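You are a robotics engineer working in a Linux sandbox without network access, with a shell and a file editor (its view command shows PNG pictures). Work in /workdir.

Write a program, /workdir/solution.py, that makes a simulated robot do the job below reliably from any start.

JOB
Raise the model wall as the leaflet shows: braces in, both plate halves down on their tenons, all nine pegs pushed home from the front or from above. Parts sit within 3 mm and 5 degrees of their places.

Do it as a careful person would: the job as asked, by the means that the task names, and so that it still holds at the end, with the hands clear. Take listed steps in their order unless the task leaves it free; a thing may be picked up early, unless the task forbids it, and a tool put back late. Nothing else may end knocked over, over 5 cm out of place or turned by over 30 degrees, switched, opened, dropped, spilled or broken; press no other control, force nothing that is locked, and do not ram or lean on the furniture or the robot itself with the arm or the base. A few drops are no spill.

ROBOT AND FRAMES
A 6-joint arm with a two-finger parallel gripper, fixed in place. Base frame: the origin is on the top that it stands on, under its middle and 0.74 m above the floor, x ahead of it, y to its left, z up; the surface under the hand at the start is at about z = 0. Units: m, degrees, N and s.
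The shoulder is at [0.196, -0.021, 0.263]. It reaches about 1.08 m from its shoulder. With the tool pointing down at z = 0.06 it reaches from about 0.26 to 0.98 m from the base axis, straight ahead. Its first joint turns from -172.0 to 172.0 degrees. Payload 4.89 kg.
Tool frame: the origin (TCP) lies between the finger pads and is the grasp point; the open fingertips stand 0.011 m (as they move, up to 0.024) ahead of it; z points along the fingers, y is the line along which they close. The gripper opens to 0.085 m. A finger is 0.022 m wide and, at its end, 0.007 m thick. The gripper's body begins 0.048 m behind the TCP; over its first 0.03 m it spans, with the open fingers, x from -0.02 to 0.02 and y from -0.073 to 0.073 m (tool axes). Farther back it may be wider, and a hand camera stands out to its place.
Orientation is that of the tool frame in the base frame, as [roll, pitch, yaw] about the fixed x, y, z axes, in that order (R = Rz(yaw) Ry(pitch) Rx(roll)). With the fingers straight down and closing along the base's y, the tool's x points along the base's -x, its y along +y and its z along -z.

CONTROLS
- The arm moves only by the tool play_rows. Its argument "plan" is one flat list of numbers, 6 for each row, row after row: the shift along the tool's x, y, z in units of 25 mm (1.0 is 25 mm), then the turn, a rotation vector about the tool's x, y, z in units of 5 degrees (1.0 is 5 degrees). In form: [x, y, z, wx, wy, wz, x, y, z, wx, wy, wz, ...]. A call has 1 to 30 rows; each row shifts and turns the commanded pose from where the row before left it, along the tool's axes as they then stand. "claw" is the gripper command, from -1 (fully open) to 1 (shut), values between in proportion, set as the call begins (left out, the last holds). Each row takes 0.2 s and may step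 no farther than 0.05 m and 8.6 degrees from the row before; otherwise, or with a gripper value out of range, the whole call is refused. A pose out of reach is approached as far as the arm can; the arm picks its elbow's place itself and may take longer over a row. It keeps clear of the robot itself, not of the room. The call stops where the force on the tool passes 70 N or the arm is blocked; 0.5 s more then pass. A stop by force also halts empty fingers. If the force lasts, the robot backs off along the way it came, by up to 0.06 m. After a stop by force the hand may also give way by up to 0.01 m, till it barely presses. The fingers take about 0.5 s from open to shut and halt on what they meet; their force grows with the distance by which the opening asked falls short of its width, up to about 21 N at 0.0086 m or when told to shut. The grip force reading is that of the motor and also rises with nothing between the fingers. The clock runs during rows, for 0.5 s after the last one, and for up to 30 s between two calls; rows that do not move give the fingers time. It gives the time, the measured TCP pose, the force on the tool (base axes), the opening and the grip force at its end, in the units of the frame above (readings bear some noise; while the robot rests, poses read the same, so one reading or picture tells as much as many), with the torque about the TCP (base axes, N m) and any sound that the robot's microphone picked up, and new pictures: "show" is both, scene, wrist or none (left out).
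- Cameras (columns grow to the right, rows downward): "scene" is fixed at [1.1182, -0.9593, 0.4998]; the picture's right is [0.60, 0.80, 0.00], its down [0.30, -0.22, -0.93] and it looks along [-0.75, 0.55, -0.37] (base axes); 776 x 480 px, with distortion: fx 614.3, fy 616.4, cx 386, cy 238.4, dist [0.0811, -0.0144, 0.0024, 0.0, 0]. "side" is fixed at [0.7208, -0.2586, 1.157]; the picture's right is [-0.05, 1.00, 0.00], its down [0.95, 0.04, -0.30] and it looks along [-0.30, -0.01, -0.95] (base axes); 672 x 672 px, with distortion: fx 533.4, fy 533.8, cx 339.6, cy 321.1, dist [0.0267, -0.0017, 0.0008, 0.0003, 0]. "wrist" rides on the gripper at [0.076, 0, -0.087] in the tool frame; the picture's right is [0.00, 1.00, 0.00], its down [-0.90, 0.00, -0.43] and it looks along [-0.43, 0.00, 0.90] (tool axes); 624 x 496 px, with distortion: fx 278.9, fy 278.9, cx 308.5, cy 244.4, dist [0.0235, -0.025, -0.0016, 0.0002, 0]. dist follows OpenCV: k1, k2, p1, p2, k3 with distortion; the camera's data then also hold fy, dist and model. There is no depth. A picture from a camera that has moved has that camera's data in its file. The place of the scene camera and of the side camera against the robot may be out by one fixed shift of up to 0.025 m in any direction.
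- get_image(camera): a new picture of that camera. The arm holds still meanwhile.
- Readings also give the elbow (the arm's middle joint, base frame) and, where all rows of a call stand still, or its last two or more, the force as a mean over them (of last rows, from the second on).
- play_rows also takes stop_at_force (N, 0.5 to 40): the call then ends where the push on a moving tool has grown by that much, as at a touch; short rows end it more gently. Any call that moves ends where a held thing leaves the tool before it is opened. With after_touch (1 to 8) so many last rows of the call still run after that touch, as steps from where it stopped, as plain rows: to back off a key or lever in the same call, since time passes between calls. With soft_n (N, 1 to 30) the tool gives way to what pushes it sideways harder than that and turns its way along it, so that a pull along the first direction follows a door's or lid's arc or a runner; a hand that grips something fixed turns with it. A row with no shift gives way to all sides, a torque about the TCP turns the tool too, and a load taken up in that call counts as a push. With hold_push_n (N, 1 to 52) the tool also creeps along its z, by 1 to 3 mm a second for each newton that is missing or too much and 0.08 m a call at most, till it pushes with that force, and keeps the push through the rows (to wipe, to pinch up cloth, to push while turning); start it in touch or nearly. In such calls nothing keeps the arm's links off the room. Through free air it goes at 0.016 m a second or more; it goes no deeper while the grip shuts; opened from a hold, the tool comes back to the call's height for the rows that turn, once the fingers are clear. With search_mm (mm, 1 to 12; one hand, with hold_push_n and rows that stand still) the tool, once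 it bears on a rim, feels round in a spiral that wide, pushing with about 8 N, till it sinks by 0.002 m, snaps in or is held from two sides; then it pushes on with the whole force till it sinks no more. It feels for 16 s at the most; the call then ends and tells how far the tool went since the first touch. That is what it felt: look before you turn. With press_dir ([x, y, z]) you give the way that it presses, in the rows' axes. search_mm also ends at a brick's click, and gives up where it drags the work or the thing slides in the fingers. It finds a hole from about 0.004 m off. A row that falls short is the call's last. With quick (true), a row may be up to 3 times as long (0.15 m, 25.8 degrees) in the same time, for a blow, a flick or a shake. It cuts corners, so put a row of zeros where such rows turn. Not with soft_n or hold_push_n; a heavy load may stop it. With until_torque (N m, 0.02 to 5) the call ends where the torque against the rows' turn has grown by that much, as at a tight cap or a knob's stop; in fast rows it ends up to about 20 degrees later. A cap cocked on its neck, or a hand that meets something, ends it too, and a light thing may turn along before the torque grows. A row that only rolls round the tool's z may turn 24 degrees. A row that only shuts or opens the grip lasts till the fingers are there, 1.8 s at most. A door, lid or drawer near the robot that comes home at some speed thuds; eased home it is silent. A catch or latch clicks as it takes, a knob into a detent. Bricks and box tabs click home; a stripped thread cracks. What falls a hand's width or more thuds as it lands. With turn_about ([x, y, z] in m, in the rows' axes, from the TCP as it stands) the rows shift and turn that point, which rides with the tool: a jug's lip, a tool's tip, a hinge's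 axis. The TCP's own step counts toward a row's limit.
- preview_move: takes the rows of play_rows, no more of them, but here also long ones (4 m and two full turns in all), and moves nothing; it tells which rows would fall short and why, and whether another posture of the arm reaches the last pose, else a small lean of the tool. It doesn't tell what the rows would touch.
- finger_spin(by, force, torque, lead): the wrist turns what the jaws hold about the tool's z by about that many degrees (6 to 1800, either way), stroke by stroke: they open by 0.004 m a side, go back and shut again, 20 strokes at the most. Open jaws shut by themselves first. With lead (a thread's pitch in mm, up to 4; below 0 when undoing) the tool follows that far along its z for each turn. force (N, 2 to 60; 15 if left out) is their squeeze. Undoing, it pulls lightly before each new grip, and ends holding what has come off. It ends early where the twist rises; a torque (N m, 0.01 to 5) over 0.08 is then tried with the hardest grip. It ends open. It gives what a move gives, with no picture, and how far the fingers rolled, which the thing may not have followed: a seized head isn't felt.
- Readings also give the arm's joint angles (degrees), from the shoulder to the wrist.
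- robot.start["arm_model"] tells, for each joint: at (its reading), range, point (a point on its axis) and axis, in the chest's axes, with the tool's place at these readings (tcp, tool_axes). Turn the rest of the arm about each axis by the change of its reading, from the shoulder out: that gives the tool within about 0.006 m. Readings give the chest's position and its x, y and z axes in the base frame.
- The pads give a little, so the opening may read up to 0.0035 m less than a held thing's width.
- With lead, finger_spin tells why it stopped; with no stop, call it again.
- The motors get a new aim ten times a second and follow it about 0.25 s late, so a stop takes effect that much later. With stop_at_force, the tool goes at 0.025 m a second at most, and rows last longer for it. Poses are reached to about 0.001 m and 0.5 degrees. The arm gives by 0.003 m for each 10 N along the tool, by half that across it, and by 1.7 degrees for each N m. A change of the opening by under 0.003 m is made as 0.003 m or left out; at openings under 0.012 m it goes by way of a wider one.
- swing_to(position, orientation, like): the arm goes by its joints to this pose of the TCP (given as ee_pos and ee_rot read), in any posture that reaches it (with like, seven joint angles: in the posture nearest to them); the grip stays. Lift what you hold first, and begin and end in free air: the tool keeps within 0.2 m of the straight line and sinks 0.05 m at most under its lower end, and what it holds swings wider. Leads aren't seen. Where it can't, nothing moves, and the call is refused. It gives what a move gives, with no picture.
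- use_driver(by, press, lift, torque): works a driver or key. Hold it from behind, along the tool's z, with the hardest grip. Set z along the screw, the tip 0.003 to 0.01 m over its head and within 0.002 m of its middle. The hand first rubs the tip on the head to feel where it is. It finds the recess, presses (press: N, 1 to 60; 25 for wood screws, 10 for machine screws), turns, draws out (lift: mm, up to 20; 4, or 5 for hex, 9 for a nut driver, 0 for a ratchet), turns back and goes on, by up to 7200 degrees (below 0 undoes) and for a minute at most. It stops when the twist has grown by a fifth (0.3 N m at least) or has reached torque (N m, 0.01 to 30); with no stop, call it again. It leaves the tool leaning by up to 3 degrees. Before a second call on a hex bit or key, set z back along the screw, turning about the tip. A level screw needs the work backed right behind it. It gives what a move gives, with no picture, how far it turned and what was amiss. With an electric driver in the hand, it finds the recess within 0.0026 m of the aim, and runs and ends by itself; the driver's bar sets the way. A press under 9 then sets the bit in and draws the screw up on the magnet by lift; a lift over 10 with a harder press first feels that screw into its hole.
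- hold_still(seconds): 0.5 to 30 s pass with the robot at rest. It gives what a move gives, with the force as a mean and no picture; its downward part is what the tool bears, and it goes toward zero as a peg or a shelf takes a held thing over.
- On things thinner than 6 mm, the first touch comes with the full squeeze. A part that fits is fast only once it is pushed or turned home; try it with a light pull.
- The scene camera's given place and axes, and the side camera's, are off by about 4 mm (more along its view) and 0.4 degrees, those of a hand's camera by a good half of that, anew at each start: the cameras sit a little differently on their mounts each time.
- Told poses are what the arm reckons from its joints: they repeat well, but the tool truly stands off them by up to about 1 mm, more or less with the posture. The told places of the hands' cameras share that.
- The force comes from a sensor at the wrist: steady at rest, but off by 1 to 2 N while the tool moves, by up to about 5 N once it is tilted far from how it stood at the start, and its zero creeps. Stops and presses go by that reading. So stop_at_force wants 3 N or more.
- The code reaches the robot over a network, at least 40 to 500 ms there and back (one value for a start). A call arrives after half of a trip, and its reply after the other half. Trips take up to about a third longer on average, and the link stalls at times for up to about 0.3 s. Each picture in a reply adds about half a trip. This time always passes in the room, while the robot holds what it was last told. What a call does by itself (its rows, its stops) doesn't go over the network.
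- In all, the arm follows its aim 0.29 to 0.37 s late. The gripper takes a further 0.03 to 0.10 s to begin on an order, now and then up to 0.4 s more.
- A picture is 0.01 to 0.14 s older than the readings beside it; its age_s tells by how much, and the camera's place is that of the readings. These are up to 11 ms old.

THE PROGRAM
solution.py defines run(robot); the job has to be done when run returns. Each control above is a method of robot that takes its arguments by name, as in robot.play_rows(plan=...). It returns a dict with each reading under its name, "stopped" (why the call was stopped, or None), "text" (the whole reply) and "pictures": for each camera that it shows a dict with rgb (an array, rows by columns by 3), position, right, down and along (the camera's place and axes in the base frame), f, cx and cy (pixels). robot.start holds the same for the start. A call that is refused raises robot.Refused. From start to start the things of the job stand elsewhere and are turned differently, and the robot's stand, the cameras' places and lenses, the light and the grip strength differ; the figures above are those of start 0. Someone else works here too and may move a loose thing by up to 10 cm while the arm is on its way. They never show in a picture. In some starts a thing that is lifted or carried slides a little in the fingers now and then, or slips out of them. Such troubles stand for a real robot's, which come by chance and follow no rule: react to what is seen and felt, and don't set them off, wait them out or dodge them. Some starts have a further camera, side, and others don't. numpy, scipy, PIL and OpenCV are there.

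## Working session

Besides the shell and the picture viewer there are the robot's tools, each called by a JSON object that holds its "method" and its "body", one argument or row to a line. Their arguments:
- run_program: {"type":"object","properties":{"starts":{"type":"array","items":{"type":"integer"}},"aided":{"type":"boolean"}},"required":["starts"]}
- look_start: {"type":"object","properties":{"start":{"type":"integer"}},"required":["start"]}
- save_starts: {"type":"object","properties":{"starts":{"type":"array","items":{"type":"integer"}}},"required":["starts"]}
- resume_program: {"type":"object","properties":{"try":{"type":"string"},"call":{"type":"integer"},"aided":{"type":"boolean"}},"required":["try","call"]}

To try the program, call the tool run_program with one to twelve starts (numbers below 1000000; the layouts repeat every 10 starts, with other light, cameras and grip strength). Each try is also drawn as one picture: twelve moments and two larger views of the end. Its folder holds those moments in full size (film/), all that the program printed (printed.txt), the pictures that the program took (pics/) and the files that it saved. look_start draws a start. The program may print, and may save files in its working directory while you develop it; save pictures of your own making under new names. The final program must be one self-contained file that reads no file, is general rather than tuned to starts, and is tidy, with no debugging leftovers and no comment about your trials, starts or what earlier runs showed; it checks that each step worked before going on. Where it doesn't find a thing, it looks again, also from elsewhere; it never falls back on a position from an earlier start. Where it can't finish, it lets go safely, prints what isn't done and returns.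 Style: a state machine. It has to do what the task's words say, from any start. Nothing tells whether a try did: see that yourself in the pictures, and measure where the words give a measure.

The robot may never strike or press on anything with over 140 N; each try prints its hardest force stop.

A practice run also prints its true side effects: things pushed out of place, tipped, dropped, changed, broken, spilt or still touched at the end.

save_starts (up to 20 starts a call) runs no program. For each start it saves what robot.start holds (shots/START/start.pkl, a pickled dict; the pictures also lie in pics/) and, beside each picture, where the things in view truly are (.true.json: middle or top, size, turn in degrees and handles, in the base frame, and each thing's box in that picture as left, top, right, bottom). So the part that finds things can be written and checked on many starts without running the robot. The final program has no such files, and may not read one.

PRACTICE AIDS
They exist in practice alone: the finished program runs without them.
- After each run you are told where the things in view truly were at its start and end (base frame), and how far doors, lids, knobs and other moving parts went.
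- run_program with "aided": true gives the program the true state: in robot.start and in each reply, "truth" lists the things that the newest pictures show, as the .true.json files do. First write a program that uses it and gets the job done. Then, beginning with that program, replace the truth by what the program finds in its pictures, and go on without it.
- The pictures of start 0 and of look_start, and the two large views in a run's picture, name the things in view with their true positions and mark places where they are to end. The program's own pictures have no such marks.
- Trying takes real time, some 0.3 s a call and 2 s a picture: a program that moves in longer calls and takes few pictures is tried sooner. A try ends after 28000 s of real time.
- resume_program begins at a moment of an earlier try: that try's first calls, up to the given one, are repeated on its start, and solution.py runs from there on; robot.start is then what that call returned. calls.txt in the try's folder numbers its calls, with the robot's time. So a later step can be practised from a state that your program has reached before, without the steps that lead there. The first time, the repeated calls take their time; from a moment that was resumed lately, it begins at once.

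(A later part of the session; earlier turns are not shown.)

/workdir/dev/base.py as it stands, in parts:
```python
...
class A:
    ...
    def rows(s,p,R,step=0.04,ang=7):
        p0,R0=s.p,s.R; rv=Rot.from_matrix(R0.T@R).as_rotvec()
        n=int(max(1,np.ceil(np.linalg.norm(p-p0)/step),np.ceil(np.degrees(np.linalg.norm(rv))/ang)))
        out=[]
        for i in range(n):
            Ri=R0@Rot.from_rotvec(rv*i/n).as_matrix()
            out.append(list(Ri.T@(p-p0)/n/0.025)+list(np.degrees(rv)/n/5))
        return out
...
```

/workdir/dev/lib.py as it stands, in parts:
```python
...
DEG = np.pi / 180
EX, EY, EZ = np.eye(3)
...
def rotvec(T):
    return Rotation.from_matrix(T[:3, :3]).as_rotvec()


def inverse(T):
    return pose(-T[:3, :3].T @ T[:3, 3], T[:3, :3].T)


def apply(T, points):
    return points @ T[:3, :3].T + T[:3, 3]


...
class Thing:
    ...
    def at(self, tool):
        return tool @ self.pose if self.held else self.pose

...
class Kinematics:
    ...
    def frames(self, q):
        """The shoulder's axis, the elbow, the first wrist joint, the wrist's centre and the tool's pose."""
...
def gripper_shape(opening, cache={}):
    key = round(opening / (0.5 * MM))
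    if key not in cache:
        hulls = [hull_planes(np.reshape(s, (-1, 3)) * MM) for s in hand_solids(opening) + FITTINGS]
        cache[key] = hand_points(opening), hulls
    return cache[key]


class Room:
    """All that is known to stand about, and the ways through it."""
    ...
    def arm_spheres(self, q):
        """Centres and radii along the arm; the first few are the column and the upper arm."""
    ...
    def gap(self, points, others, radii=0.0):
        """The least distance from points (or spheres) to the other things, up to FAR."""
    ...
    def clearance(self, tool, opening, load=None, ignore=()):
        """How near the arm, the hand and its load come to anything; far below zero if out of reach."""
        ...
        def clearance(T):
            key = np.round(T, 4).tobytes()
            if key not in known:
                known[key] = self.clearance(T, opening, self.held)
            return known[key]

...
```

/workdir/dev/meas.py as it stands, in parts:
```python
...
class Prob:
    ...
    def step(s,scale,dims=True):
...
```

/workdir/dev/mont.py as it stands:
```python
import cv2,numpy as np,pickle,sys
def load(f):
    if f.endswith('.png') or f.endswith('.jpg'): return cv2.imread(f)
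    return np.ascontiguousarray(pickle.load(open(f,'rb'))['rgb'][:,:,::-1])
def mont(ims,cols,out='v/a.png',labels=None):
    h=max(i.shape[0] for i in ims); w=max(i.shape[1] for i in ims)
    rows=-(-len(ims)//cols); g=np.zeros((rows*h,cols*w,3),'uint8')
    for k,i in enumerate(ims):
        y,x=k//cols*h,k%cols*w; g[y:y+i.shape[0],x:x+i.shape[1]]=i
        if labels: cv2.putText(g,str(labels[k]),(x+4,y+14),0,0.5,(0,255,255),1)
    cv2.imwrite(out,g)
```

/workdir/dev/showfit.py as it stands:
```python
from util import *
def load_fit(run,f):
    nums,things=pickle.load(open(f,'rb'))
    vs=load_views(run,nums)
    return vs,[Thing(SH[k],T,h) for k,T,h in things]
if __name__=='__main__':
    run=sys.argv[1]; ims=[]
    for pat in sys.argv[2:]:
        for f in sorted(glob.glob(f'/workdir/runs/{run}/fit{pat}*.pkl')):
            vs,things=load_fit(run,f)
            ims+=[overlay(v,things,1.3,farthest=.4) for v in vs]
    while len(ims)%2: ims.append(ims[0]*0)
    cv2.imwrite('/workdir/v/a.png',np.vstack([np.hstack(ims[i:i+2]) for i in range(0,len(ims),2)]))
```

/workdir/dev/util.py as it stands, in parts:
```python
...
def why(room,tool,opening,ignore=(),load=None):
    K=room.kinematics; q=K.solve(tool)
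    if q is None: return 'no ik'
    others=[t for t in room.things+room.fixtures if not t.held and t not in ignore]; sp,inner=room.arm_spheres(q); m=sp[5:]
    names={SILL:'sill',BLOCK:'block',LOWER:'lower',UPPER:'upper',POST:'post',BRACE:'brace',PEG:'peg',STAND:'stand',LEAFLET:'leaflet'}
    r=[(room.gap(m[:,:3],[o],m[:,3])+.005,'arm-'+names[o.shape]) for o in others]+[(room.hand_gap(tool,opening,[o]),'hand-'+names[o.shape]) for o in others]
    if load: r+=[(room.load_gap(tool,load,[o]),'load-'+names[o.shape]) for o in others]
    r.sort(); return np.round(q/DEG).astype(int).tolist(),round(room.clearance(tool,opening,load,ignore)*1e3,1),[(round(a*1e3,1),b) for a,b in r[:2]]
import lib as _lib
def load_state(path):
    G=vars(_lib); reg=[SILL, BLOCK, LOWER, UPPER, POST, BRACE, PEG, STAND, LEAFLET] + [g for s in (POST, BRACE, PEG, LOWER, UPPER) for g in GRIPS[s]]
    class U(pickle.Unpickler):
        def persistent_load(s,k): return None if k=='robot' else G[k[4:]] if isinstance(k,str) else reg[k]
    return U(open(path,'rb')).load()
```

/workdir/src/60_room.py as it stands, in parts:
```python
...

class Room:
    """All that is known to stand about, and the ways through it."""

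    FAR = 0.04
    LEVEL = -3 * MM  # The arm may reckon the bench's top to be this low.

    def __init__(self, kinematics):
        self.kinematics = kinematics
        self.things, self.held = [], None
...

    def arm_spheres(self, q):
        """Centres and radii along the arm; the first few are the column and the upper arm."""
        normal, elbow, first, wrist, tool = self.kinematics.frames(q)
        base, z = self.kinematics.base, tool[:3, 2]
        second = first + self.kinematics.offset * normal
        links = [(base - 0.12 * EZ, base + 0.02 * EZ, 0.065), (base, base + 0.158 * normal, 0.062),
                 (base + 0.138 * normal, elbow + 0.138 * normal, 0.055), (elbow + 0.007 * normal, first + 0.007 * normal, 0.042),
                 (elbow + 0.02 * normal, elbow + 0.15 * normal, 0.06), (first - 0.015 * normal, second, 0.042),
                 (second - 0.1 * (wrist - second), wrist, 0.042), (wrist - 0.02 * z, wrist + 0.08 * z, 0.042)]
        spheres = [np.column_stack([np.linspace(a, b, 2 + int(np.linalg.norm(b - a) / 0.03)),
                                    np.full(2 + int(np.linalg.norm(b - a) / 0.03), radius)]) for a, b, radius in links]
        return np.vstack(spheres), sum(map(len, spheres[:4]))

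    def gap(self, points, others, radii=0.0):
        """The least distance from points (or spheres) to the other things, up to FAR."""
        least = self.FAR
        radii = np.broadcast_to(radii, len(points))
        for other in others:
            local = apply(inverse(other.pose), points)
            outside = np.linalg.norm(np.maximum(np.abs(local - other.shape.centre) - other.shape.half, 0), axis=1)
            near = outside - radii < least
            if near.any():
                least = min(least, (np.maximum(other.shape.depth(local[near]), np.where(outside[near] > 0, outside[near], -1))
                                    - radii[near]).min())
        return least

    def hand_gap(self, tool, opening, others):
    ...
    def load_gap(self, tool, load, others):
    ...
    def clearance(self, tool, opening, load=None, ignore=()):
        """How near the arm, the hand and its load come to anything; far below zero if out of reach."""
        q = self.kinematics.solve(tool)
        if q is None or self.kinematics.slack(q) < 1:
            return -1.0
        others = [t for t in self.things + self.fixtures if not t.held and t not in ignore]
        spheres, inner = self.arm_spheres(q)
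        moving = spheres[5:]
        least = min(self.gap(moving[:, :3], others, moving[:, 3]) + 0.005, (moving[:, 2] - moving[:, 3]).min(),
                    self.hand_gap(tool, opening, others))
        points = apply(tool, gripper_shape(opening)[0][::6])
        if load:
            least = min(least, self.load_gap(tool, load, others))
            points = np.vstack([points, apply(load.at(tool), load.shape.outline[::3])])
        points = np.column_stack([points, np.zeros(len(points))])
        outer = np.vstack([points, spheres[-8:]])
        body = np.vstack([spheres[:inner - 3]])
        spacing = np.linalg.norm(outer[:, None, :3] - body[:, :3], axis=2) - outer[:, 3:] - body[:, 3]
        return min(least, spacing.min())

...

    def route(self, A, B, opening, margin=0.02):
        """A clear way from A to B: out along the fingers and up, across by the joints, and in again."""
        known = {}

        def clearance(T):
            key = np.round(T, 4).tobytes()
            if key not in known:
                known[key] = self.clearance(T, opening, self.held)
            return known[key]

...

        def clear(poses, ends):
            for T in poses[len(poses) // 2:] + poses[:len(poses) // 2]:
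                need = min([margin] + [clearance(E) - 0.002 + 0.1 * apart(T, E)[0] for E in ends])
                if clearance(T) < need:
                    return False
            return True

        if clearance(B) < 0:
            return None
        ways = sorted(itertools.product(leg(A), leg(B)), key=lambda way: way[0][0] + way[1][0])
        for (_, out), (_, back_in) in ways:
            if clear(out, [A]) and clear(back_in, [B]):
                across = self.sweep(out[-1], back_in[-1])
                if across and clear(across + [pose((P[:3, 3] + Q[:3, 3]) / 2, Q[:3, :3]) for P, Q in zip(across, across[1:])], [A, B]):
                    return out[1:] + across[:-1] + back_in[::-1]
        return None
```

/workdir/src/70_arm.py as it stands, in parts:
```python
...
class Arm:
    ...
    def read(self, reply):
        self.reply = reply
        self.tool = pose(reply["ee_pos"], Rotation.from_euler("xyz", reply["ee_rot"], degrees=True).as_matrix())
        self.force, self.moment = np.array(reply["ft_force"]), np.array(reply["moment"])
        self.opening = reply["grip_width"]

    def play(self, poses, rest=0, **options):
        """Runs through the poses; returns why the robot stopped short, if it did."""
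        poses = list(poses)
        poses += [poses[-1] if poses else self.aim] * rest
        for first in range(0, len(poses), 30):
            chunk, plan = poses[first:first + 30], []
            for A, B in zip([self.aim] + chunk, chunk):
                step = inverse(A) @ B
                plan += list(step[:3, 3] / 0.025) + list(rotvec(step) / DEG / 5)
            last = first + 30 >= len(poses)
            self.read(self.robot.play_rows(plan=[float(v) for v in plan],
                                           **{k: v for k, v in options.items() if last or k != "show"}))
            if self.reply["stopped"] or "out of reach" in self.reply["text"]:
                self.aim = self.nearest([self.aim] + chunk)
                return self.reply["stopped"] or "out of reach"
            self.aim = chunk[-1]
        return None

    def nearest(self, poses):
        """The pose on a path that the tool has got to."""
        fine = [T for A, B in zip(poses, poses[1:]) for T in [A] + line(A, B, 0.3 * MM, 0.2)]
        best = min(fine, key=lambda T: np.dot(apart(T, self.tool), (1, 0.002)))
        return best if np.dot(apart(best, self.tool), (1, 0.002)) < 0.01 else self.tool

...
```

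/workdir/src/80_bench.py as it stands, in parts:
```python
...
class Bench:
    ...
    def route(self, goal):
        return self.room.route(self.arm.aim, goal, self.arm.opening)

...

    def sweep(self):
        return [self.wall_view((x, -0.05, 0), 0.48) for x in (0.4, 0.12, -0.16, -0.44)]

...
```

View /workdir/v/a.png

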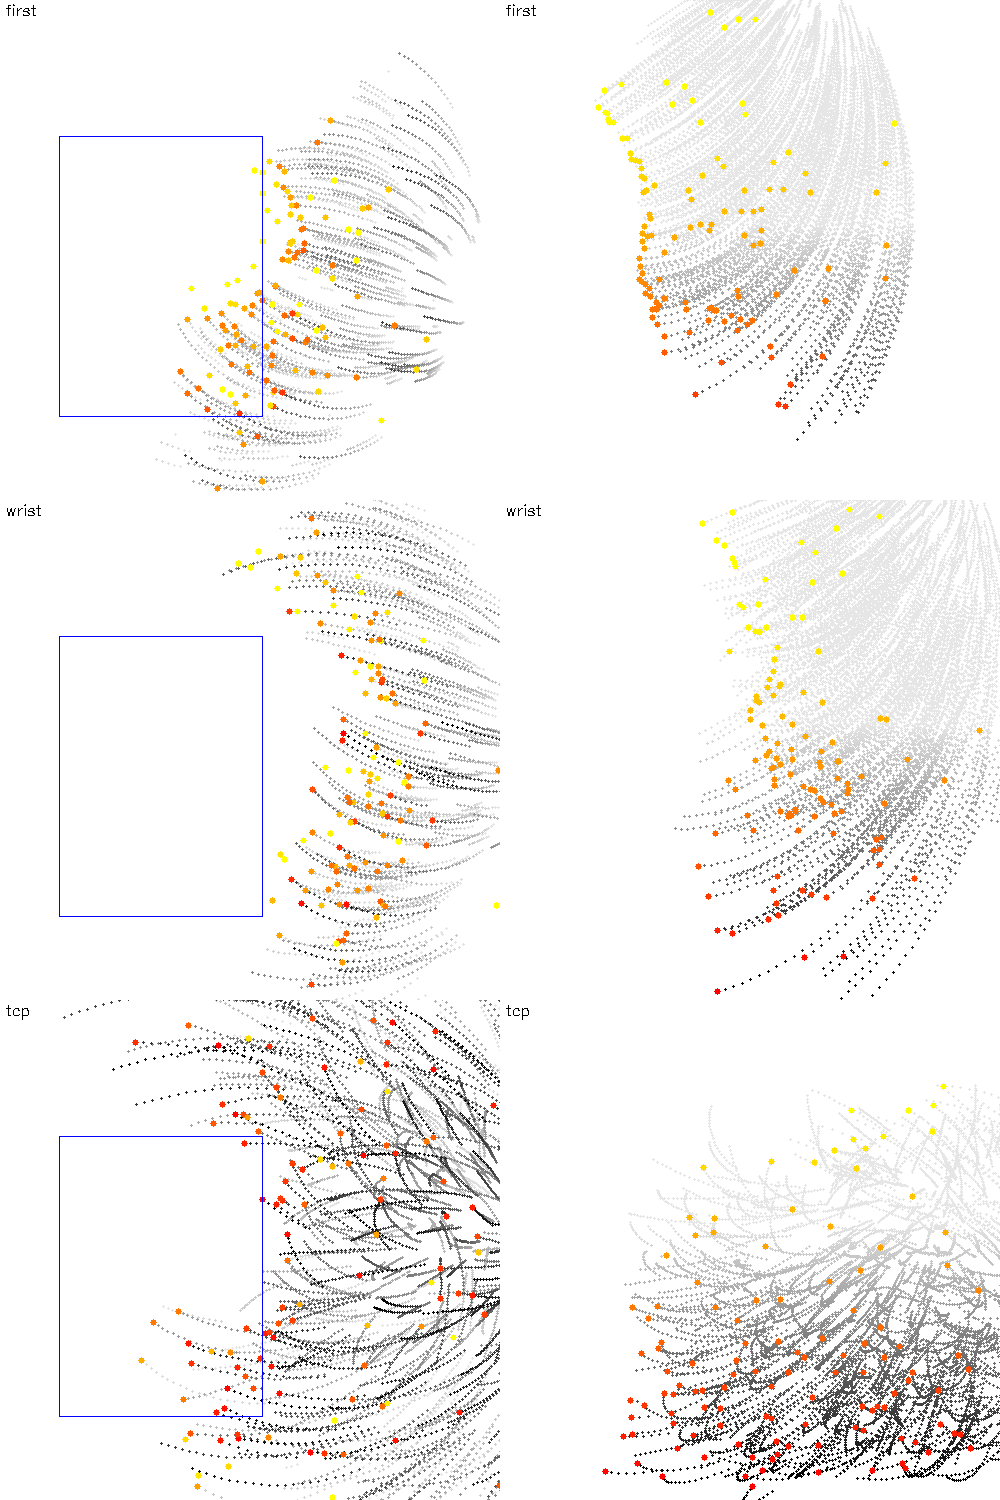

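```bash
cd /workdir/dev && export OMP_NUM_THREADS=1 OPENBLAS_NUM_THREADS=1; cat > t14.py <<'E'
from util import *
b,places=load_state('/workdir/runs/011_start1/state0011.pkl'); K=b.arm.kinematics
ok,bad=pickle.load(open('self.pkl','rb'))
room=Room(K)
def feats(q):
    n,e,f,w,T=K.frames(q); rad=np.array([np.cos(q[0]),np.sin(q[0]),0]); Rr=np.array([rad,n,EZ])
    sp,inner=room.arm_spheres(q)
    return np.concatenate([q/DEG,f*1e3,[np.hypot(*(f-K.base)[:2])*1e3],w*1e3, T[:3,3]*1e3,[room.clearance(T,.085)*1e3]])
F=np.array([feats(x[1]) for x in bad]); G=np.array([feats(x[0]) for x in bad])
np.set_printoptions(precision=0)
left=(F[:,9]>160)&(F[:,-1]>0)
print(left.sum())
for f in F[left]: print(f)
E
python3 t14.py
```

```text
63
[ -75.   48.  147.  213.   48.   94.  116. -207.  170.  214.  270. -264.  201.  442. -275.   31.    6.]
[ 10. -20. 148.  85.  75. -53. 221.  27. 422. 163. 271. 171. 354. 102. 206. 183.  13.]
[ -4. -12. 136.  46.  57. -26. 298. -18. 460. 239. 330. 114. 363. 141. 259. 319.   6.]
[ -47.   20.  121.  154.  160.  -73.  331. -287.  356.  394.  495. -265.  378.  343. -435.  296.   40.]
[  32.   48.  148.  230.  153. -157.  239.  110.  172.  210.  238.  268.  228.  405.  118.  136.   29.]
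[ 14.   3. 148.  91.  69. -39. 264.  50. 342. 210. 279. 192. 255.  67. 230. 144.  17.]
[  10.    3.  133.   69.   83. -124.  347.   50.  406.  292.  362.  189.  314.  139.  182.  221.   21.]
[-14.   1. 142.  85.  86.  70. 296. -59. 375. 243. 380.  58. 290. 186. 122. 161.  19.]
[ -34.   25.  123.  106.  147.   43.  381. -214.  316.  386.  517. -144.  250.  332. -266.  152.   40.]
[-23.   5. 146.  78.  74. -22. 269. -88. 344. 227. 348.  25. 248. 167. 170. 181.   9.]
[ -80.    6.  142.   56.  146.   37.  102. -249.  355.  253.  233. -224.  255.   14. -122.  259.   13.]
[ -30.   26.  142.   48.  152. -113.  295. -134.  260.  271.  318.    7.  173.  128. -131.  229.   16.]
[ -23.    9.  148.   92.   85. -169.  261.  -84.  321.  218.  350.   24.  230.  155.  127.  131.   18.]
[ -83.  -23.  133.   62.   75.   25.   85. -200.  522.  201.  226. -251.  448.  268.  -73.  290.   12.]
[ -77.   23.  135.  117.  147. -113.  128. -303.  288.  310.  275. -346.  221.   58. -305.  123.   16.]
[  7. -17. 140.  73.  91.  21. 264.  24. 457. 205. 313. 164. 382. 131. 139. 224.   7.]
[ -52.  -11.  148.   80.  159.   25.  173. -146.  393.  185.  312. -107.  309.   88. -188.  262.   40.]
[-17.  -8. 140.  71.  65.  21. 280. -68. 420. 230. 365.  46. 332. 212. 201. 227.   4.]
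[ -92.   49.  142.  246.   43.  -19.   53. -247.  155.  247.  186. -308.  237.  360. -448.  143.    5.]
[  3. -19. 134.  70.  88. -97. 278.  11. 497. 218. 341. 149. 426. 168. 149. 256.  18.]
[ -41.  -17.  130.   53.   77.  -44.  238. -157.  515.  237.  363.  -89.  427.  243.   87.  312.   21.]
[ -32.  -22.  139.   55.   65.  124.  224. -101.  478.  192.  333.  -11.  389.  221.  178.  288.    3.]
[  -8.   60.  139.  216.  152. -129.  296.  -34.  107.  239.  410.   85.  136.  412. -131.   28.    2.]
[ -77.   20.  142.   78.  139.   48.  122. -262.  290.  269.  255. -242.  191.   41. -131.  173.    3.]
[ -80.    3.  142.   84.   92.  -48.  104. -242.  365.  245.  245. -265.  278.  197.  -58.  161.   14.]
[ -78.   -9.  134.  126.  147. -116.  115. -250.  461.  255.  267. -319.  463.   69. -366.  331.   40.]
[ -38.  -23.  136.   70.   78.  -90.  214. -121.  504.  196.  355.  -61.  437.  261.   76.  261.   16.]
[ -61.  -17.  133.   66.   80. -102.  170. -198.  497.  226.  318. -190.  421.  266.  -11.  266.   16.]
[-23.   6. 146.  72.  55. -87. 272. -92. 343. 231. 342.  24. 244. 217. 229. 208.  14.]
[ -75.   37.  124.   50.  152. -137.  161. -373.  234.  387.  281. -305.  140.   48. -257.  180.    3.]
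[ -25.   31.  143.  110.  148.   39.  297. -109.  236.  261.  393.   -5.  147.  203. -144.   90.   22.]
[  -9.   19.  149.  216.  152.   49.  277.  -36.  281.  220.  364.   86.  356.  412. -139.  281.   40.]
[  9.  21. 139.  92.  89. -66. 341.  43. 290. 284. 357. 181. 197. 133. 151. 108.   2.]
[ 16.  -4. 142.  71.  65.  75. 283.  66. 392. 232. 280. 205. 300.  56. 244. 217.   8.]
[ -78.   15.  153.   81.   53.    0.  101. -185.  290.  189.  233. -160.  190.  334.   59.  181.   13.]
[-22.  -7. 148.  83.  72. -73. 238. -73. 380. 193. 338.  31. 295. 187. 175. 172.   3.]
[ 15. -17. 138.  77.  93. -36. 263.  56. 467. 211. 297. 205. 398. 139. 146. 224.  26.]
[ -27.   28.  125.   91.  149. -135.  395. -171.  288.  376.  498.  -73.  200.  307. -208.  141.   40.]
[  11.  -10.  151.  134.  148. -114.  229.   32.  375.  173.  302.  183.  363.  324.  -21.  234.   40.]
[ -59.   27.  151.   91.   63. -111.  167. -180.  249.  209.  285. -117.  150.  272.  124.  136.   10.]
[ -9.  -9. 139.  79.  84.  57. 292. -37. 433. 235. 376.  86. 355. 196. 140. 203.  21.]
[ -43.    2.  146.   65.   62.  102.  223. -152.  355.  223.  324.  -63.  256.  248.  166.  229.   14.]
[ -25.  -19.  142.   77.   96. -144.  231.  -79.  449.  188.  350.   14.  377.  181.   63.  210.    2.]
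[ -36.    0.  140.   79.   83.   56.  263. -150.  386.  252.  382.  -71.  299.  229.   77.  182.   14.]
[ -46.  -15.  150.   94.   70.   41.  175. -121.  398.  167.  325.  -83.  333.  283.   80.  159.   21.]
[ -54.   18.  140.  236.  152. -110.  226. -227.  305.  281.  345. -164.  403.  237. -379.  381.    5.]
[ -42.    8.  149.   92.   84.    2.  220. -144.  323.  216.  341.  -72.  232.  194.   91.  131.    8.]
[ -3. -13. 138. 135. 147.  54. 284. -14. 452. 225. 390. 114. 470. 402. -90. 340.  40.]
[ -42.   12.  151.  237.  151.   48.  211. -135.  304.  202.  320.  -53.  401.  264. -287.  369.   15.]
[ -14.    1.  142.  192.  149. -130.  296.  -58.  376.  243.  391.   57.  452.  433. -168.  370.   40.]
[  4.  31. 144. 244. 149.  47. 313.  17. 235. 253. 339. 153. 328. 470. -46. 284.   8.]
[-13.  -5. 145.  79.  65. -35. 268. -47. 384. 213. 343.  73. 296. 176. 215. 192.  11.]
[ -84.   11.  148.   90.  148.   64.   85. -222.  314.  224.  222. -243.  220.    5. -147.  174.    1.]
[   4.   18.  145.   90.   89. -121.  304.   16.  290.  244.  323.  152.  194.   91.  138.  126.   14.]
[ -28.  -11.  143.   79.   74.  -83.  247. -101.  418.  213.  364.  -11.  338.  230.  134.  197.    9.]
[ 25.   5. 143.  75.  92.   3. 283. 102. 357. 246. 255. 237. 262.  50. 132. 189.  11.]
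[ -94.   48.  147.  266.  103.    1.   43. -216.  169.  217.  174. -258.  264.  102. -477.  190.   18.]
[ -73.   28.  143.   84.   84.   44.  136. -250.  250.  261.  266. -216.  150.  220.   22.  137.   18.]
[-30. -14. 145.  72.  66. -81. 227. -96. 420. 193. 339.  -6. 335. 224. 174. 220.  15.]
[-15.  63. 150. 255.  56. 114. 219. -43. 127. 165. 326.  67. 194. 491. 163.  45.  13.]
[ -53.   20.  136.  240.  150.   62.  241. -245.  307.  305.  355. -174.  406.  260. -396.  394.   11.]
[ -52.   -1.  149.  103.  148.   59.  182. -159.  358.  201.  332. -134.  288.  115. -190.  197.   33.]
[ -46.   51.  143.  238.  151. -115.  225. -171.  149.  238.  371. -130.  219.  277. -336.  134.   10.]
```

```bash
cd /workdir/dev && export OMP_NUM_THREADS=1 OPENBLAS_NUM_THREADS=1; cat > t15.py <<'E'
from util import *
b,places=load_state('/workdir/runs/011_start1/state0011.pkl'); K=b.arm.kinematics
ok,bad=pickle.load(open('self.pkl','rb'))
room=Room(K)
def links(q):
    normal, elbow, first, wrist, tool = K.frames(q)
    base, z = K.base, tool[:3, 2]
    second = first + K.offset * normal
    L = [(base - 0.12 * EZ, base + 0.02 * EZ, 0.065), (base, base + 0.158 * normal, 0.062),
                 (base + 0.138 * normal, elbow + 0.138 * normal, 0.055), (elbow + 0.007 * normal, first + 0.007 * normal, 0.042),
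                 (first - 0.015 * normal, second, 0.042), (wrist - 0.02 * z, wrist + 0.08 * z, 0.042)]
    return [np.column_stack([np.linspace(a, b, 2 + int(np.linalg.norm(b - a) / 0.03)),np.full(2 + int(np.linalg.norm(b - a) / 0.03), radius)]) for a, b, radius in L],tool
def d(a,b): return (np.linalg.norm(a[:,None,:3]-b[:,:3],axis=2)-a[:,3:]-b[:,3]).min()
names=['h-col','h-sh','h-up','h-fore','h-w1','w1-col','w1-sh','w1-up','fore-col','fl-fore','w1-stand','h-stand','fore-stand']
def feats(q):
    L,T=links(q); p=apply(T,gripper_shape(.085)[0][::6]); h=np.column_stack([p,np.zeros(len(p))])
    return [d(h,L[k]) for k in range(5)]+[d(L[4],L[k]) for k in range(3)]+[d(L[3],L[0]),d(L[5],L[3]),room.gap(L[4][:,:3],room.fixtures,L[4][:,3]),room.gap(p,room.fixtures),room.gap(L[3][:,:3],room.fixtures,L[3][:,3])]
O=np.array([feats(q) for q in ok[::2]]); Bd=np.array([feats(x[1]) for x in bad])
th=np.full(len(names),-1.)
for lam in (1,2,4,10,30):
  for it in range(4):
    for k in range(len(names)):
        t=th.copy(); t[k]=-1; cb=(Bd<t).any(1); co=(O<t).any(1)
        cands=np.append(-1,Bd[~cb,k]+1e-4)
        sc=[lam*(Bd[~cb,k]<c).sum()-(O[~co,k]<c).sum() for c in cands]
        th[k]=cands[int(np.argmax(sc))]
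  print(lam,{n:round(t*1e3) for n,t in zip(names,th) if t>-1},(Bd<th).any(1).sum(),(O<th).any(1).sum())
E
python3 t15.py
```

```text
1 {'h-col': 16, 'h-sh': 2, 'h-up': 28, 'w1-sh': 46, 'fl-fore': 10, 'w1-stand': -49} 81 30
2 {'h-col': 19, 'h-sh': 9, 'h-up': 28, 'w1-sh': 46, 'fl-fore': 10, 'w1-stand': -49, 'h-stand': -9} 112 76
4 {'h-col': 16, 'h-up': 33, 'w1-col': 33, 'w1-sh': 46, 'fl-fore': 20, 'w1-stand': 17, 'h-stand': -7, 'fore-stand': -5} 139 154
10 {'h-col': 38, 'h-up': 34, 'w1-col': 45, 'fl-fore': 20, 'w1-stand': 25, 'h-stand': -4, 'fore-stand': -5} 156 244
30 {'h-col': 34, 'h-up': 34, 'w1-col': 53, 'fl-fore': 41, 'w1-stand': 23, 'h-stand': -4, 'fore-stand': -5} 172 616
```

```bash
cd /workdir && export OMP_NUM_THREADS=1 OPENBLAS_NUM_THREADS=1; python3 - <<'E'
s=open('src/60_room.py').read()
a=s.index('    def arm_spheres'); b=s.index('    def gap(')
s=s[:a]+'''    def links(self, q):
        """Rows of spheres: the column with the shoulder, the upper arm, elbow, forearm, the wrist's two links and the flange."""
        normal, elbow, first, wrist, tool = self.kinematics.frames(q)
        base, z = self.kinematics.base, tool[:3, 2]
        second = first + self.kinematics.offset * normal
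        return [np.vstack([capsule(base - 0.12 * EZ, base + 0.02 * EZ, 0.065), capsule(base, base + 0.158 * normal, 0.062)]),
                capsule(base + 0.138 * normal, elbow + 0.138 * normal, 0.055), capsule(elbow + 0.02 * normal, elbow + 0.15 * normal, 0.06),
                capsule(elbow + 0.007 * normal, first + 0.007 * normal, 0.042), capsule(first - 0.015 * normal, second, 0.042),
                capsule(second - 0.1 * (wrist - second), wrist, 0.042), capsule(wrist - 0.02 * z, wrist + 0.08 * z, 0.042)]

    def own_room(self, links, hand):
        """How far the arm is from where it refuses to come any nearer to itself."""
        column, upper_arm, _, forearm, wrist, _, flange = links
        return min(spacing(hand, column) - 0.034, spacing(hand, upper_arm) - 0.034, spacing(wrist, column) - 0.046,
                   spacing(flange, forearm) - 0.022, self.gap(wrist[:, :3], self.fixtures[:1], wrist[:, 3]) - 0.023)

'''+s[b:]
a=s.index('        spheres, inner = self.arm_spheres(q)'); b=s.index('    def sweep')
s=s[:a]+'''        links = self.links(q)
        moving = np.vstack(links)[6:]
        least = min(self.gap(moving[:, :3], others, moving[:, 3]) + 0.005, (moving[:, 2] - moving[:, 3]).min(),
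                    3 * self.own_room(links, apply(tool, gripper_shape(opening)[0][::6])), self.hand_gap(tool, opening, others))
        if load:
            least = min(least, self.load_gap(tool, load, others), spacing(apply(load.at(tool), load.shape.outline[::3]), np.vstack(links[:6])))
        return least

'''+s[b:]
s=s.replace('''class Room:''','''def capsule(a, b, radius):
    count = 2 + int(np.linalg.norm(b - a) / 0.03)
    return np.column_stack([np.linspace(a, b, count), np.full(count, radius)])


def spacing(a, b):
    """The least distance from points or spheres to spheres."""
    return (np.linalg.norm(a[:, None, :3] - b[:, :3], axis=2) - a[:, 3:].sum(1, keepdims=True) - b[:, 3]).min()


class Room:''')
s=s.replace('''    def route(self, A, B, opening, margin=0.02):
        """A clear way from A''','''    def routes(self, A, B, opening, margin=0.02):
        """Clear ways from A''')
s=s.replace('''        if clearance(B) < 0:
            return None''','''        if clearance(B) < 0:
            return''').replace('''                    return out[1:] + across[:-1] + back_in[::-1]
        return None
''','''                    yield out[1:] + across[:-1] + back_in[::-1]
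''')
open('src/60_room.py','w').write(s)
s=open('src/70_arm.py').read()
a=s.index('    def play'); b=s.index('    def nearest')
s=s[:a]+'''    def rows(self, poses):
        steps = [inverse(A) @ B for A, B in zip([self.aim] + poses, poses)]
        return [float(v) for step in steps for v in np.append(step[:3, 3] / 0.025, rotvec(step) / DEG / 5)]

    def can_follow(self, poses):
        """Asks the robot whether it would get through these poses."""
        some = poses[::-1][::1 + (len(poses) - 1) // 30][::-1]
        try:
            return not self.robot.preview_move(plan=self.rows(some)).get("would fall short")
        except self.robot.Refused:
            return False

    def play(self, poses, rest=0, **options):
        """Runs through the poses; returns why the robot stopped short, if it did."""
        poses = list(poses)
        poses += [poses[-1] if poses else self.aim] * rest
        for first in range(0, len(poses), 30):
            chunk, last = poses[first:first + 30], first + 30 >= len(poses)
            self.read(self.robot.play_rows(plan=self.rows(chunk), **{k: v for k, v in options.items() if last or k != "show"}))
            if self.reply["stopped"] or "out of reach" in self.reply["text"]:
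                self.aim = self.nearest([self.aim] + chunk)
                return self.reply["stopped"] or "out of reach"
            self.aim = chunk[-1]
        return None

'''+s[b:]
open('src/70_arm.py','w').write(s)
s=open('src/80_bench.py').read()
s=s.replace('''        return self.room.route(self.arm.aim, goal, self.arm.opening)''','''        routes = itertools.islice(self.room.routes(self.arm.aim, goal, self.arm.opening), 12)
        return next(filter(self.arm.can_follow, routes), None)''')
open('src/80_bench.py','w').write(s)
s=open('dev/util.py').read()
s=s.replace("sp,inner=room.arm_spheres(q); m=sp[5:]","m=np.vstack(room.links(q))[6:]").replace("    r.sort();","    r+=[(room.own_room(room.links(q),apply(tool,gripper_shape(opening)[0][::6])),'self')]\n    r.sort();")
open('dev/util.py','w').write(s)
E
sed -i "s/^RESUME = .*/RESUME = '\/workdir\/runs\/011_start1\/state0078.pkl'/" dev/ex7.py
./build.sh dev/hooks.py dev/ex7.py; cat dev/t3.py; cd dev; time python3 t3.py 2>&1 | cut -c1-220
```

```text
from util import *
s=pickle.load(open('shots/0/start.pkl','rb')); K=Kinematics(s)
L=pickle.load(open('dev/layouts.pkl','rb'))
for lay in map(int,sys.argv[1:]):
    room=Room(K); room.things=[Thing(SH[k],T) for k,T in L[lay]]; W=room.things[0].pose; B=room.things[1].pose
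    room.things+=[Thing(PEG,B@shift(i*.04,j*.04,.05)) for i in(-1,0,1) for j in (-1,0,1)]
    room.fixtures.append(Thing(LEAFLET,W)); pl=Planner(room,W)
    used=[]; out=[]; t0=time.time(); P=leaflet()
    while P:
        p=P[0]; parts=[t for t in room.things if t.shape is p.shape and t not in used]
        h=pl.first([x for x in P if x.shape is POST],parts) if p.shape is POST else pl.best(p,parts)
        if not h: out.append(p.name+' NONE'); P.remove(p); continue
        p=h.place; P.remove(p); used.append(h.part); T=W@p.seat@h.symmetry@h.grip.pose; G=h.part.pose@h.grip.pose; Tw=inverse(W)@T
        out.append(f"{p.name[:2]}{p.name[-1]} {h.cost:.1f}"+(f" s{K.slack(K.solve(G)):.0f}/{K.slack(K.solve(T)):.0f} z{np.round(Tw[:3,2]*10).astype(int).tolist()}".replace(', ',',') if p.shape is POST else ''))
        h.part.pose=W@p.seat
    print('layout',lay,round(time.time()-t0),' | '.join(out))
Traceback (most recent call last):
  File "/workdir/dev/t3.py", line 2, in <module>
    s=pickle.load(open('shots/0/start.pkl','rb')); K=Kinematics(s)
                  ~~~~^^^^^^^^^^^^^^^^^^^^^^^^^^
FileNotFoundError: [Errno 2] No such file or directory: 'shots/0/start.pkl'
real	0m0.399s
user	0m0.365s
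sys	0m0.036s
```

```bash
cd /workdir && export OMP_NUM_THREADS=1 OPENBLAS_NUM_THREADS=1; (python3 dev/t3.py 0 1 2 3 4 > /tmp/a.txt 2>&1 &  python3 dev/t3.py 5 6 7 8 9 > /tmp/b.txt 2>&1; wait); cat /tmp/a.txt /tmp/b.txt | cut -c1-330
```

```text
layout 0 14 rit 1.4 s25/9 z[7,0,-7] | mit 3.7 s30/2 z[7,0,-7] | let 2.0 s31/23 z[-6,0,-8] | br1 0.9 | br2 0.9 | br3 1.0 | br4 1.4 | lof 0.0 | upf 0.3 | pe1 1.8 | pe2 1.9 | pe3 1.9 | pe4 2.0 | pe5 2.1 | pe6 2.2 | pe7 2.7 | pe8 2.7 | pe9 3.0
layout 1 17 rit 1.1 s31/16 z[7,0,-7] | mit 1.8 s36/6 z[7,0,-7] | let 2.1 s24/28 z[-6,0,-8] | br1 0.8 | br2 0.8 | br3 0.9 | br4 0.9 | lof 0.0 | upf 0.2 | pe1 1.3 | pe2 1.4 | pe3 1.6 | pe4 1.5 | pe5 1.8 | pe6 1.9 | pe7 1.9 | pe8 2.0 | pe9 2.7
layout 2 17 rit 0.7 s22/16 z[7,0,-7] | mit 1.8 s32/6 z[7,0,-7] | let 2.1 s23/28 z[-6,0,-8] | br1 0.7 | br2 0.7 | br3 2.8 | br4 3.7 | lof 0.0 | upf 0.2 | pe1 1.3 | pe2 1.4 | pe3 1.5 | pe4 1.5 | pe5 1.8 | pe6 1.9 | pe7 1.9 | pe8 1.9 | pe9 2.3
layout 3 14 rit 0.5 s23/16 z[7,0,-7] | mit 1.8 s34/6 z[7,0,-7] | let 2.0 s28/28 z[-6,0,-8] | br1 0.6 | br2 0.7 | br3 1.1 | br4 1.4 | lof 0.0 | upf 0.2 | pe1 1.4 | pe2 1.8 | pe3 1.9 | pe4 1.9 | pe5 1.9 | pe6 2.0 | pe7 2.5 | pe8 2.7 | pe9 2.8
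layout 4 16 rit 0.3 s33/17 z[7,0,-7] | let 0.6 s27/24 z[-7,0,-7] | mit 2.0 s30/6 z[-7,0,-7] | br1 0.7 | br2 0.8 | br3 0.9 | br4 1.3 | lof 0.0 | upf 0.2 | pe1 1.1 | pe2 1.2 | pe3 1.3 | pe4 1.2 | pe5 1.3 | pe6 1.3 | pe7 1.3 | pe8 1.4 | pe9 1.8
layout 5 14 rit 0.1 s33/27 z[-7,0,-7] | mit 0.4 s31/12 z[7,0,-7] | let 1.8 s36/6 z[7,0,-7] | br1 0.5 | br2 0.7 | br3 0.8 | br4 0.9 | lof 0.0 | upf 0.2 | pe1 1.2 | pe2 1.4 | pe3 1.3 | pe4 1.3 | pe5 1.4 | pe6 1.4 | pe7 1.6 | pe8 1.7 | pe9 1.9
layout 6 15 rit 2.6 s30/13 z[-9,0,-5] | mit 1.8 s32/6 z[7,0,-7] | let 1.9 s33/28 z[-6,0,-8] | br1 0.9 | br2 0.8 | br3 0.9 | br4 1.0 | lof 0.0 | upf 0.2 | pe1 1.5 | pe2 1.8 | pe3 1.9 | pe4 1.9 | pe5 1.9 | pe6 2.1 | pe7 2.4 | pe8 2.7 | pe9 2.8
layout 7 16 rit 1.3 s19/16 z[7,0,-7] | mit 1.8 s33/6 z[7,0,-7] | let 2.1 s24/28 z[-6,0,-8] | br1 0.8 | br2 0.7 | br3 0.7 | br4 0.9 | lof 0.0 | upf 0.2 | pe1 1.6 | pe2 1.9 | pe3 1.9 | pe4 1.9 | pe5 2.0 | pe6 2.1 | pe7 2.7 | pe8 2.7 | pe9 2.9
layout 8 17 let 0.2 s35/24 z[-7,0,-7] | rit 0.3 s34/17 z[7,0,-7] | mit 1.9 s37/6 z[-7,0,-7] | br1 0.6 | br2 0.9 | br3 1.0 | br4 2.6 | lof 0.0 | upf 0.2 | pe1 1.1 | pe2 1.2 | pe3 1.2 | pe4 1.3 | pe5 1.3 | pe6 1.3 | pe7 1.4 | pe8 1.4 | pe9 1.8
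layout 9 14 rit 0.4 s38/16 z[7,0,-7] | mit 1.9 s22/6 z[7,0,-7] | let 2.1 s25/28 z[-6,0,-8] | br1 0.8 | br2 0.7 | br3 0.9 | br4 2.7 | lof 0.0 | upf 0.2 | pe1 1.4 | pe2 1.5 | pe3 1.8 | pe4 1.9 | pe5 1.9 | pe6 1.9 | pe7 2.0 | pe8 2.1 | pe9 2.7
```

{"method": "resume_program", "body": {
  "try": "runs/011_start1",
  "call": 78
}}

```text
start 1: the program crashed; ended at 311 s after 76 calls; force stops 0; side effects: wm brace0 is still touched; picture: runs/014_start1/film.png
truly, at the start (base frame, m): model post middle [0.527, -0.424, 0.02], turned 91.0 degrees; model post middle [0.439, -0.399, 0.02], turned 83.0 degrees; model post middle [0.544, -0.187, 0.02], turned 86.0 degrees; knee brace middle [0.422, -0.207, 0.009], turned 101.0 degrees; knee brace middle [0.433, -0.062, 0.009], turned 116.0 degrees; knee brace middle [0.539, 0.041, 0.009], turned 80.0 degrees; knee brace middle [0.428, 0.138, 0.009], turned 97.0 degrees; lower plate half middle [0.323, -0.602, 0.024], turned 171.0 degrees; upper plate half middle [0.394, -0.71, 0.024], turned 178.0 degrees; headed peg middle [0.31, 0.12, 0.037], turned 65.0 degrees; headed peg middle [0.274, 0.137, 0.037], turned 65.0 degrees; headed peg middle [0.237, 0.154, 0.037], turned 65.0 degrees; headed peg middle [0.327, 0.156, 0.037], turned 65.0 degrees; headed peg middle [0.29, 0.173, 0.037], turned 65.0 degrees; headed peg middle [0.254, 0.19, 0.037], turned 65.0 degrees; headed peg middle [0.344, 0.192, 0.037], turned 65.0 degrees
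truly, at the end (base frame, m): model post middle [0.32, -0.475, 0.114], turned -92.0 degrees; model post middle [0.32, -0.26, 0.114], turned -91.0 degrees; model post middle [0.32, -0.025, 0.114], turned 90.0 degrees; knee brace middle [0.423, -0.207, 0.069], turned 101.0 degrees; knee brace middle [0.433, -0.062, 0.009], turned 116.0 degrees; knee brace middle [0.323, -0.427, 0.161], turned -94.0 degrees; knee brace middle [0.428, 0.138, 0.009], turned 97.0 degrees; lower plate half middle [0.323, -0.602, 0.024], turned 171.0 degrees; upper plate half middle [0.394, -0.71, 0.024], turned 178.0 degrees; headed peg middle [0.31, 0.12, 0.037], turned 65.0 degrees; headed peg middle [0.274, 0.137, 0.037], turned 65.0 degrees; headed peg middle [0.237, 0.154, 0.037], turned 65.0 degrees; headed peg middle [0.327, 0.156, 0.037], turned 65.0 degrees; headed peg middle [0.29, 0.173, 0.037], turned 65.0 degrees; headed peg middle [0.254, 0.19, 0.037], turned 65.0 degrees; headed peg middle [0.344, 0.192, 0.037], turned 65.0 degrees
  0.7 10.3] 
    [-0.5 -0.2 -0.5  2.3  2.2 18.4] 
    [-0.6 -0.2 -0.7  1.9  1.7 20.5] 
 load [-1.71 -0.01 -0.04  0.06 -0.26 -0.06] s0.93 n90 e[0.1  0.14 0.21 0.3  0.29 0.34] depth -0.7209404678328382
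 after [-0.77 -0.14 -0.21 -0.1   0.68 -0.09] s0.89 n252 e[0.13 0.13 0.04 0.03 0.11 0.4 ] [ 0.71 -0.53  0.36  0.33 -0.38 -0.19]
brace 1 lying [-0.03 -0.66 -0.9   0.22 -0.08  0.18] s0.94 n227 e[0.04 0.09 0.22 0.15 0.18 0.04]
 approach None [ 0.32 -0.4  -0.89 -0.16  0.07 -0.05] width 0.0213 25.8 [ 0.2 -0.2  0.2]
 held None [ 0.08 -0.15 -0.66 -0.62 -0.   -0.04] s0.81 n173 e[0.06 0.03 0.11 0.23 0.09 0.03] [ 0.  -0.2 -0.9]
 load [-0.02 -0.    0.   -0.05 -0.08  0.01] s0.79 n344 e[0.04 0.02 0.08 0.19 0.07 0.02]
 wall [-0.82 -0.26  0.55  0.16  0.11  0.18] s0.70 n732 e[0.01 0.03 0.04 0.04 0.01 0.01]
  host [-0.13  0.28 -0.49  0.31  0.12  0.17] s0.76 n376 e[0.03 0.11 0.05 0.05 0.02 0.03] [ 0.65  0.15  0.14  0.02 -0.04 -0.19]
 at entry [22.3  0.3  0.3  0.   0.   0. ] [-0.29 -0.4  -0.1 ]
    [19.9  0.2  0.4 -0.3  0.4 -0.1] 
    [16.2  0.4  1.1  1.8  0.5  3.8] 
    [15.3  0.4  1.3  6.  -0.2  6.3] 
    [15.   0.2  1.7 10.1  0.2  5.7] 
    [14.4  0.1  2.2 17.4  0.2  9.4] 
    [6.5 0.4 0.5 0.9 1.  1.5] 
    [4.1 0.7 0.6 0.6 0.7 0.2] 
    [2.7 0.3 0.5 1.3 0.9 1.2] 
    [-1.3  0.6  1.   3.8  1.2  4.6] 
    [-2.1  0.6  1.3  5.9 -0.5  5.8] 
    [-2.9  0.4  1.9 11.5  0.7  8.5] 
 load [ 0.47  0.07 -1.16  0.06  0.89 -0.21] s0.90 n69 e[0.44 0.06 0.41 0.4  0.34 0.07] depth -2.948969007702426
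 after [-1.03  5.08 -0.11 -0.37 -0.07  1.63] s0.49 n142 e[0.36 0.1  0.37 0.69 0.5  0.07] [-1.71  1.89 -1.17 -0.59 -0.24  0.98]
brace 2 lying [-0.14 -0.48 -0.02  0.05 -0.03 -0.06] s0.91 n227 e[0.04 0.09 0.22 0.14 0.18 0.04]
 approach None [ 0.4  -0.12 -0.76 -0.03 -0.09  0.04] width 0.0213 25.8 [-0.4  0.1  0.3]
 held None [ 0.05 -0.17 -0.25 -0.63 -0.17  0.05] s0.88 n171 e[0.05 0.03 0.11 0.24 0.09 0.03] [-0.8  0.6 -0.5]
Traceback (most recent call last):
  File "solution.py", line 1378, in run
    job(b, h, places)
    ~~~^^^^^^^^^^^^^^
  File "solution.py", line 1324, in job
    views = [b.travel(moved(stand, R @ p)) for p in peeks]
             ~~~~~~~~^^^^^^^^^^^^^^^^^^^^^
  File "solution.py", line 1150, in travel
    raise Trouble("no clear route")
<run_path>.Trouble: no clear route
```

```bash
cd /workdir && export OMP_NUM_THREADS=1 OPENBLAS_NUM_THREADS=1; ls runs/014_start1 | tr '\n' ' '; head -14 runs/014_start1/printed.txt; python3 dev/showfit.py 014_start1 '00[7-9]' '01[01]'
```

```text
calls.txt film film.png fit000_lying.pkl fit001_held.pkl fit002_stand.pkl fit003_in.pkl fit004_after.pkl fit005_lying.pkl fit006_held.pkl fit008_stand.pkl fit009_in.pkl fit010_after.pkl fit011_lying.pkl fit012_held.pkl pics printed.txt solution.py state0078.pkl state0112.pkl state0146.pkl view000.pkl view001.pkl view002.pkl view003.pkl view004.pkl view005.pkl view006.pkl view007.pkl view008.pkl view009.pkl view010.pkl view011.pkl view012.pkl right post lying [-0.41 -0.09 -0.67  0.   -0.04  0.  ] s0.95 n288 e[0.05 0.03 0.07 0.06 0.17 0.02]
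 approach None [-0.77  1.76 -0.84 -0.    0.04  0.11] width 0.0459 22.6 [0.2 1.7 4.1]
 held None [-0.56 -0.07  1.6  -0.04  0.35 -0.04] s0.88 n150 e[0.08 0.08 0.15 0.15 0.1  0.16] [-0.2 -0.2 -1.5]
 load [-0.05 -0.04  0.25  0.03  0.06  0.05] s0.88 n150 e[0.08 0.07 0.15 0.16 0.1  0.16]
 wall [-0.73  0.56  0.23  0.08  0.02  0.02] s0.86 n210 e[0.16 0.08 0.09 0.05 0.06 0.05]
 at entry [-0.1 -0.1 29.   0.   0.   0. ] [-0.    0.03 -0.1 ]
    [-0.  -0.1 27.7  0.3 -0.3 -0. ] 
    [ 0.2 -0.4 18.8  0.3  0.2  0.2] 
    [ 0.2 -0.2 11.7  0.2  1.   0.3] 
    [ 0.2 -0.2  3.8 -0.1  0.9  0.2] 
    [ 0.1 -0.2 -0.   1.   0.7 10.3] 
    [-0.5 -0.2 -0.5  2.3  2.2 18.4] 
    [-0.6 -0.2 -0.7  1.9  1.7 20.5] 
 load [-1.71 -0.01 -0.04  0.06 -0.26 -0.06] s0.93 n90 e[0.1  0.14 0.21 0.3  0.29 0.34] depth -0.7209404678328382
```

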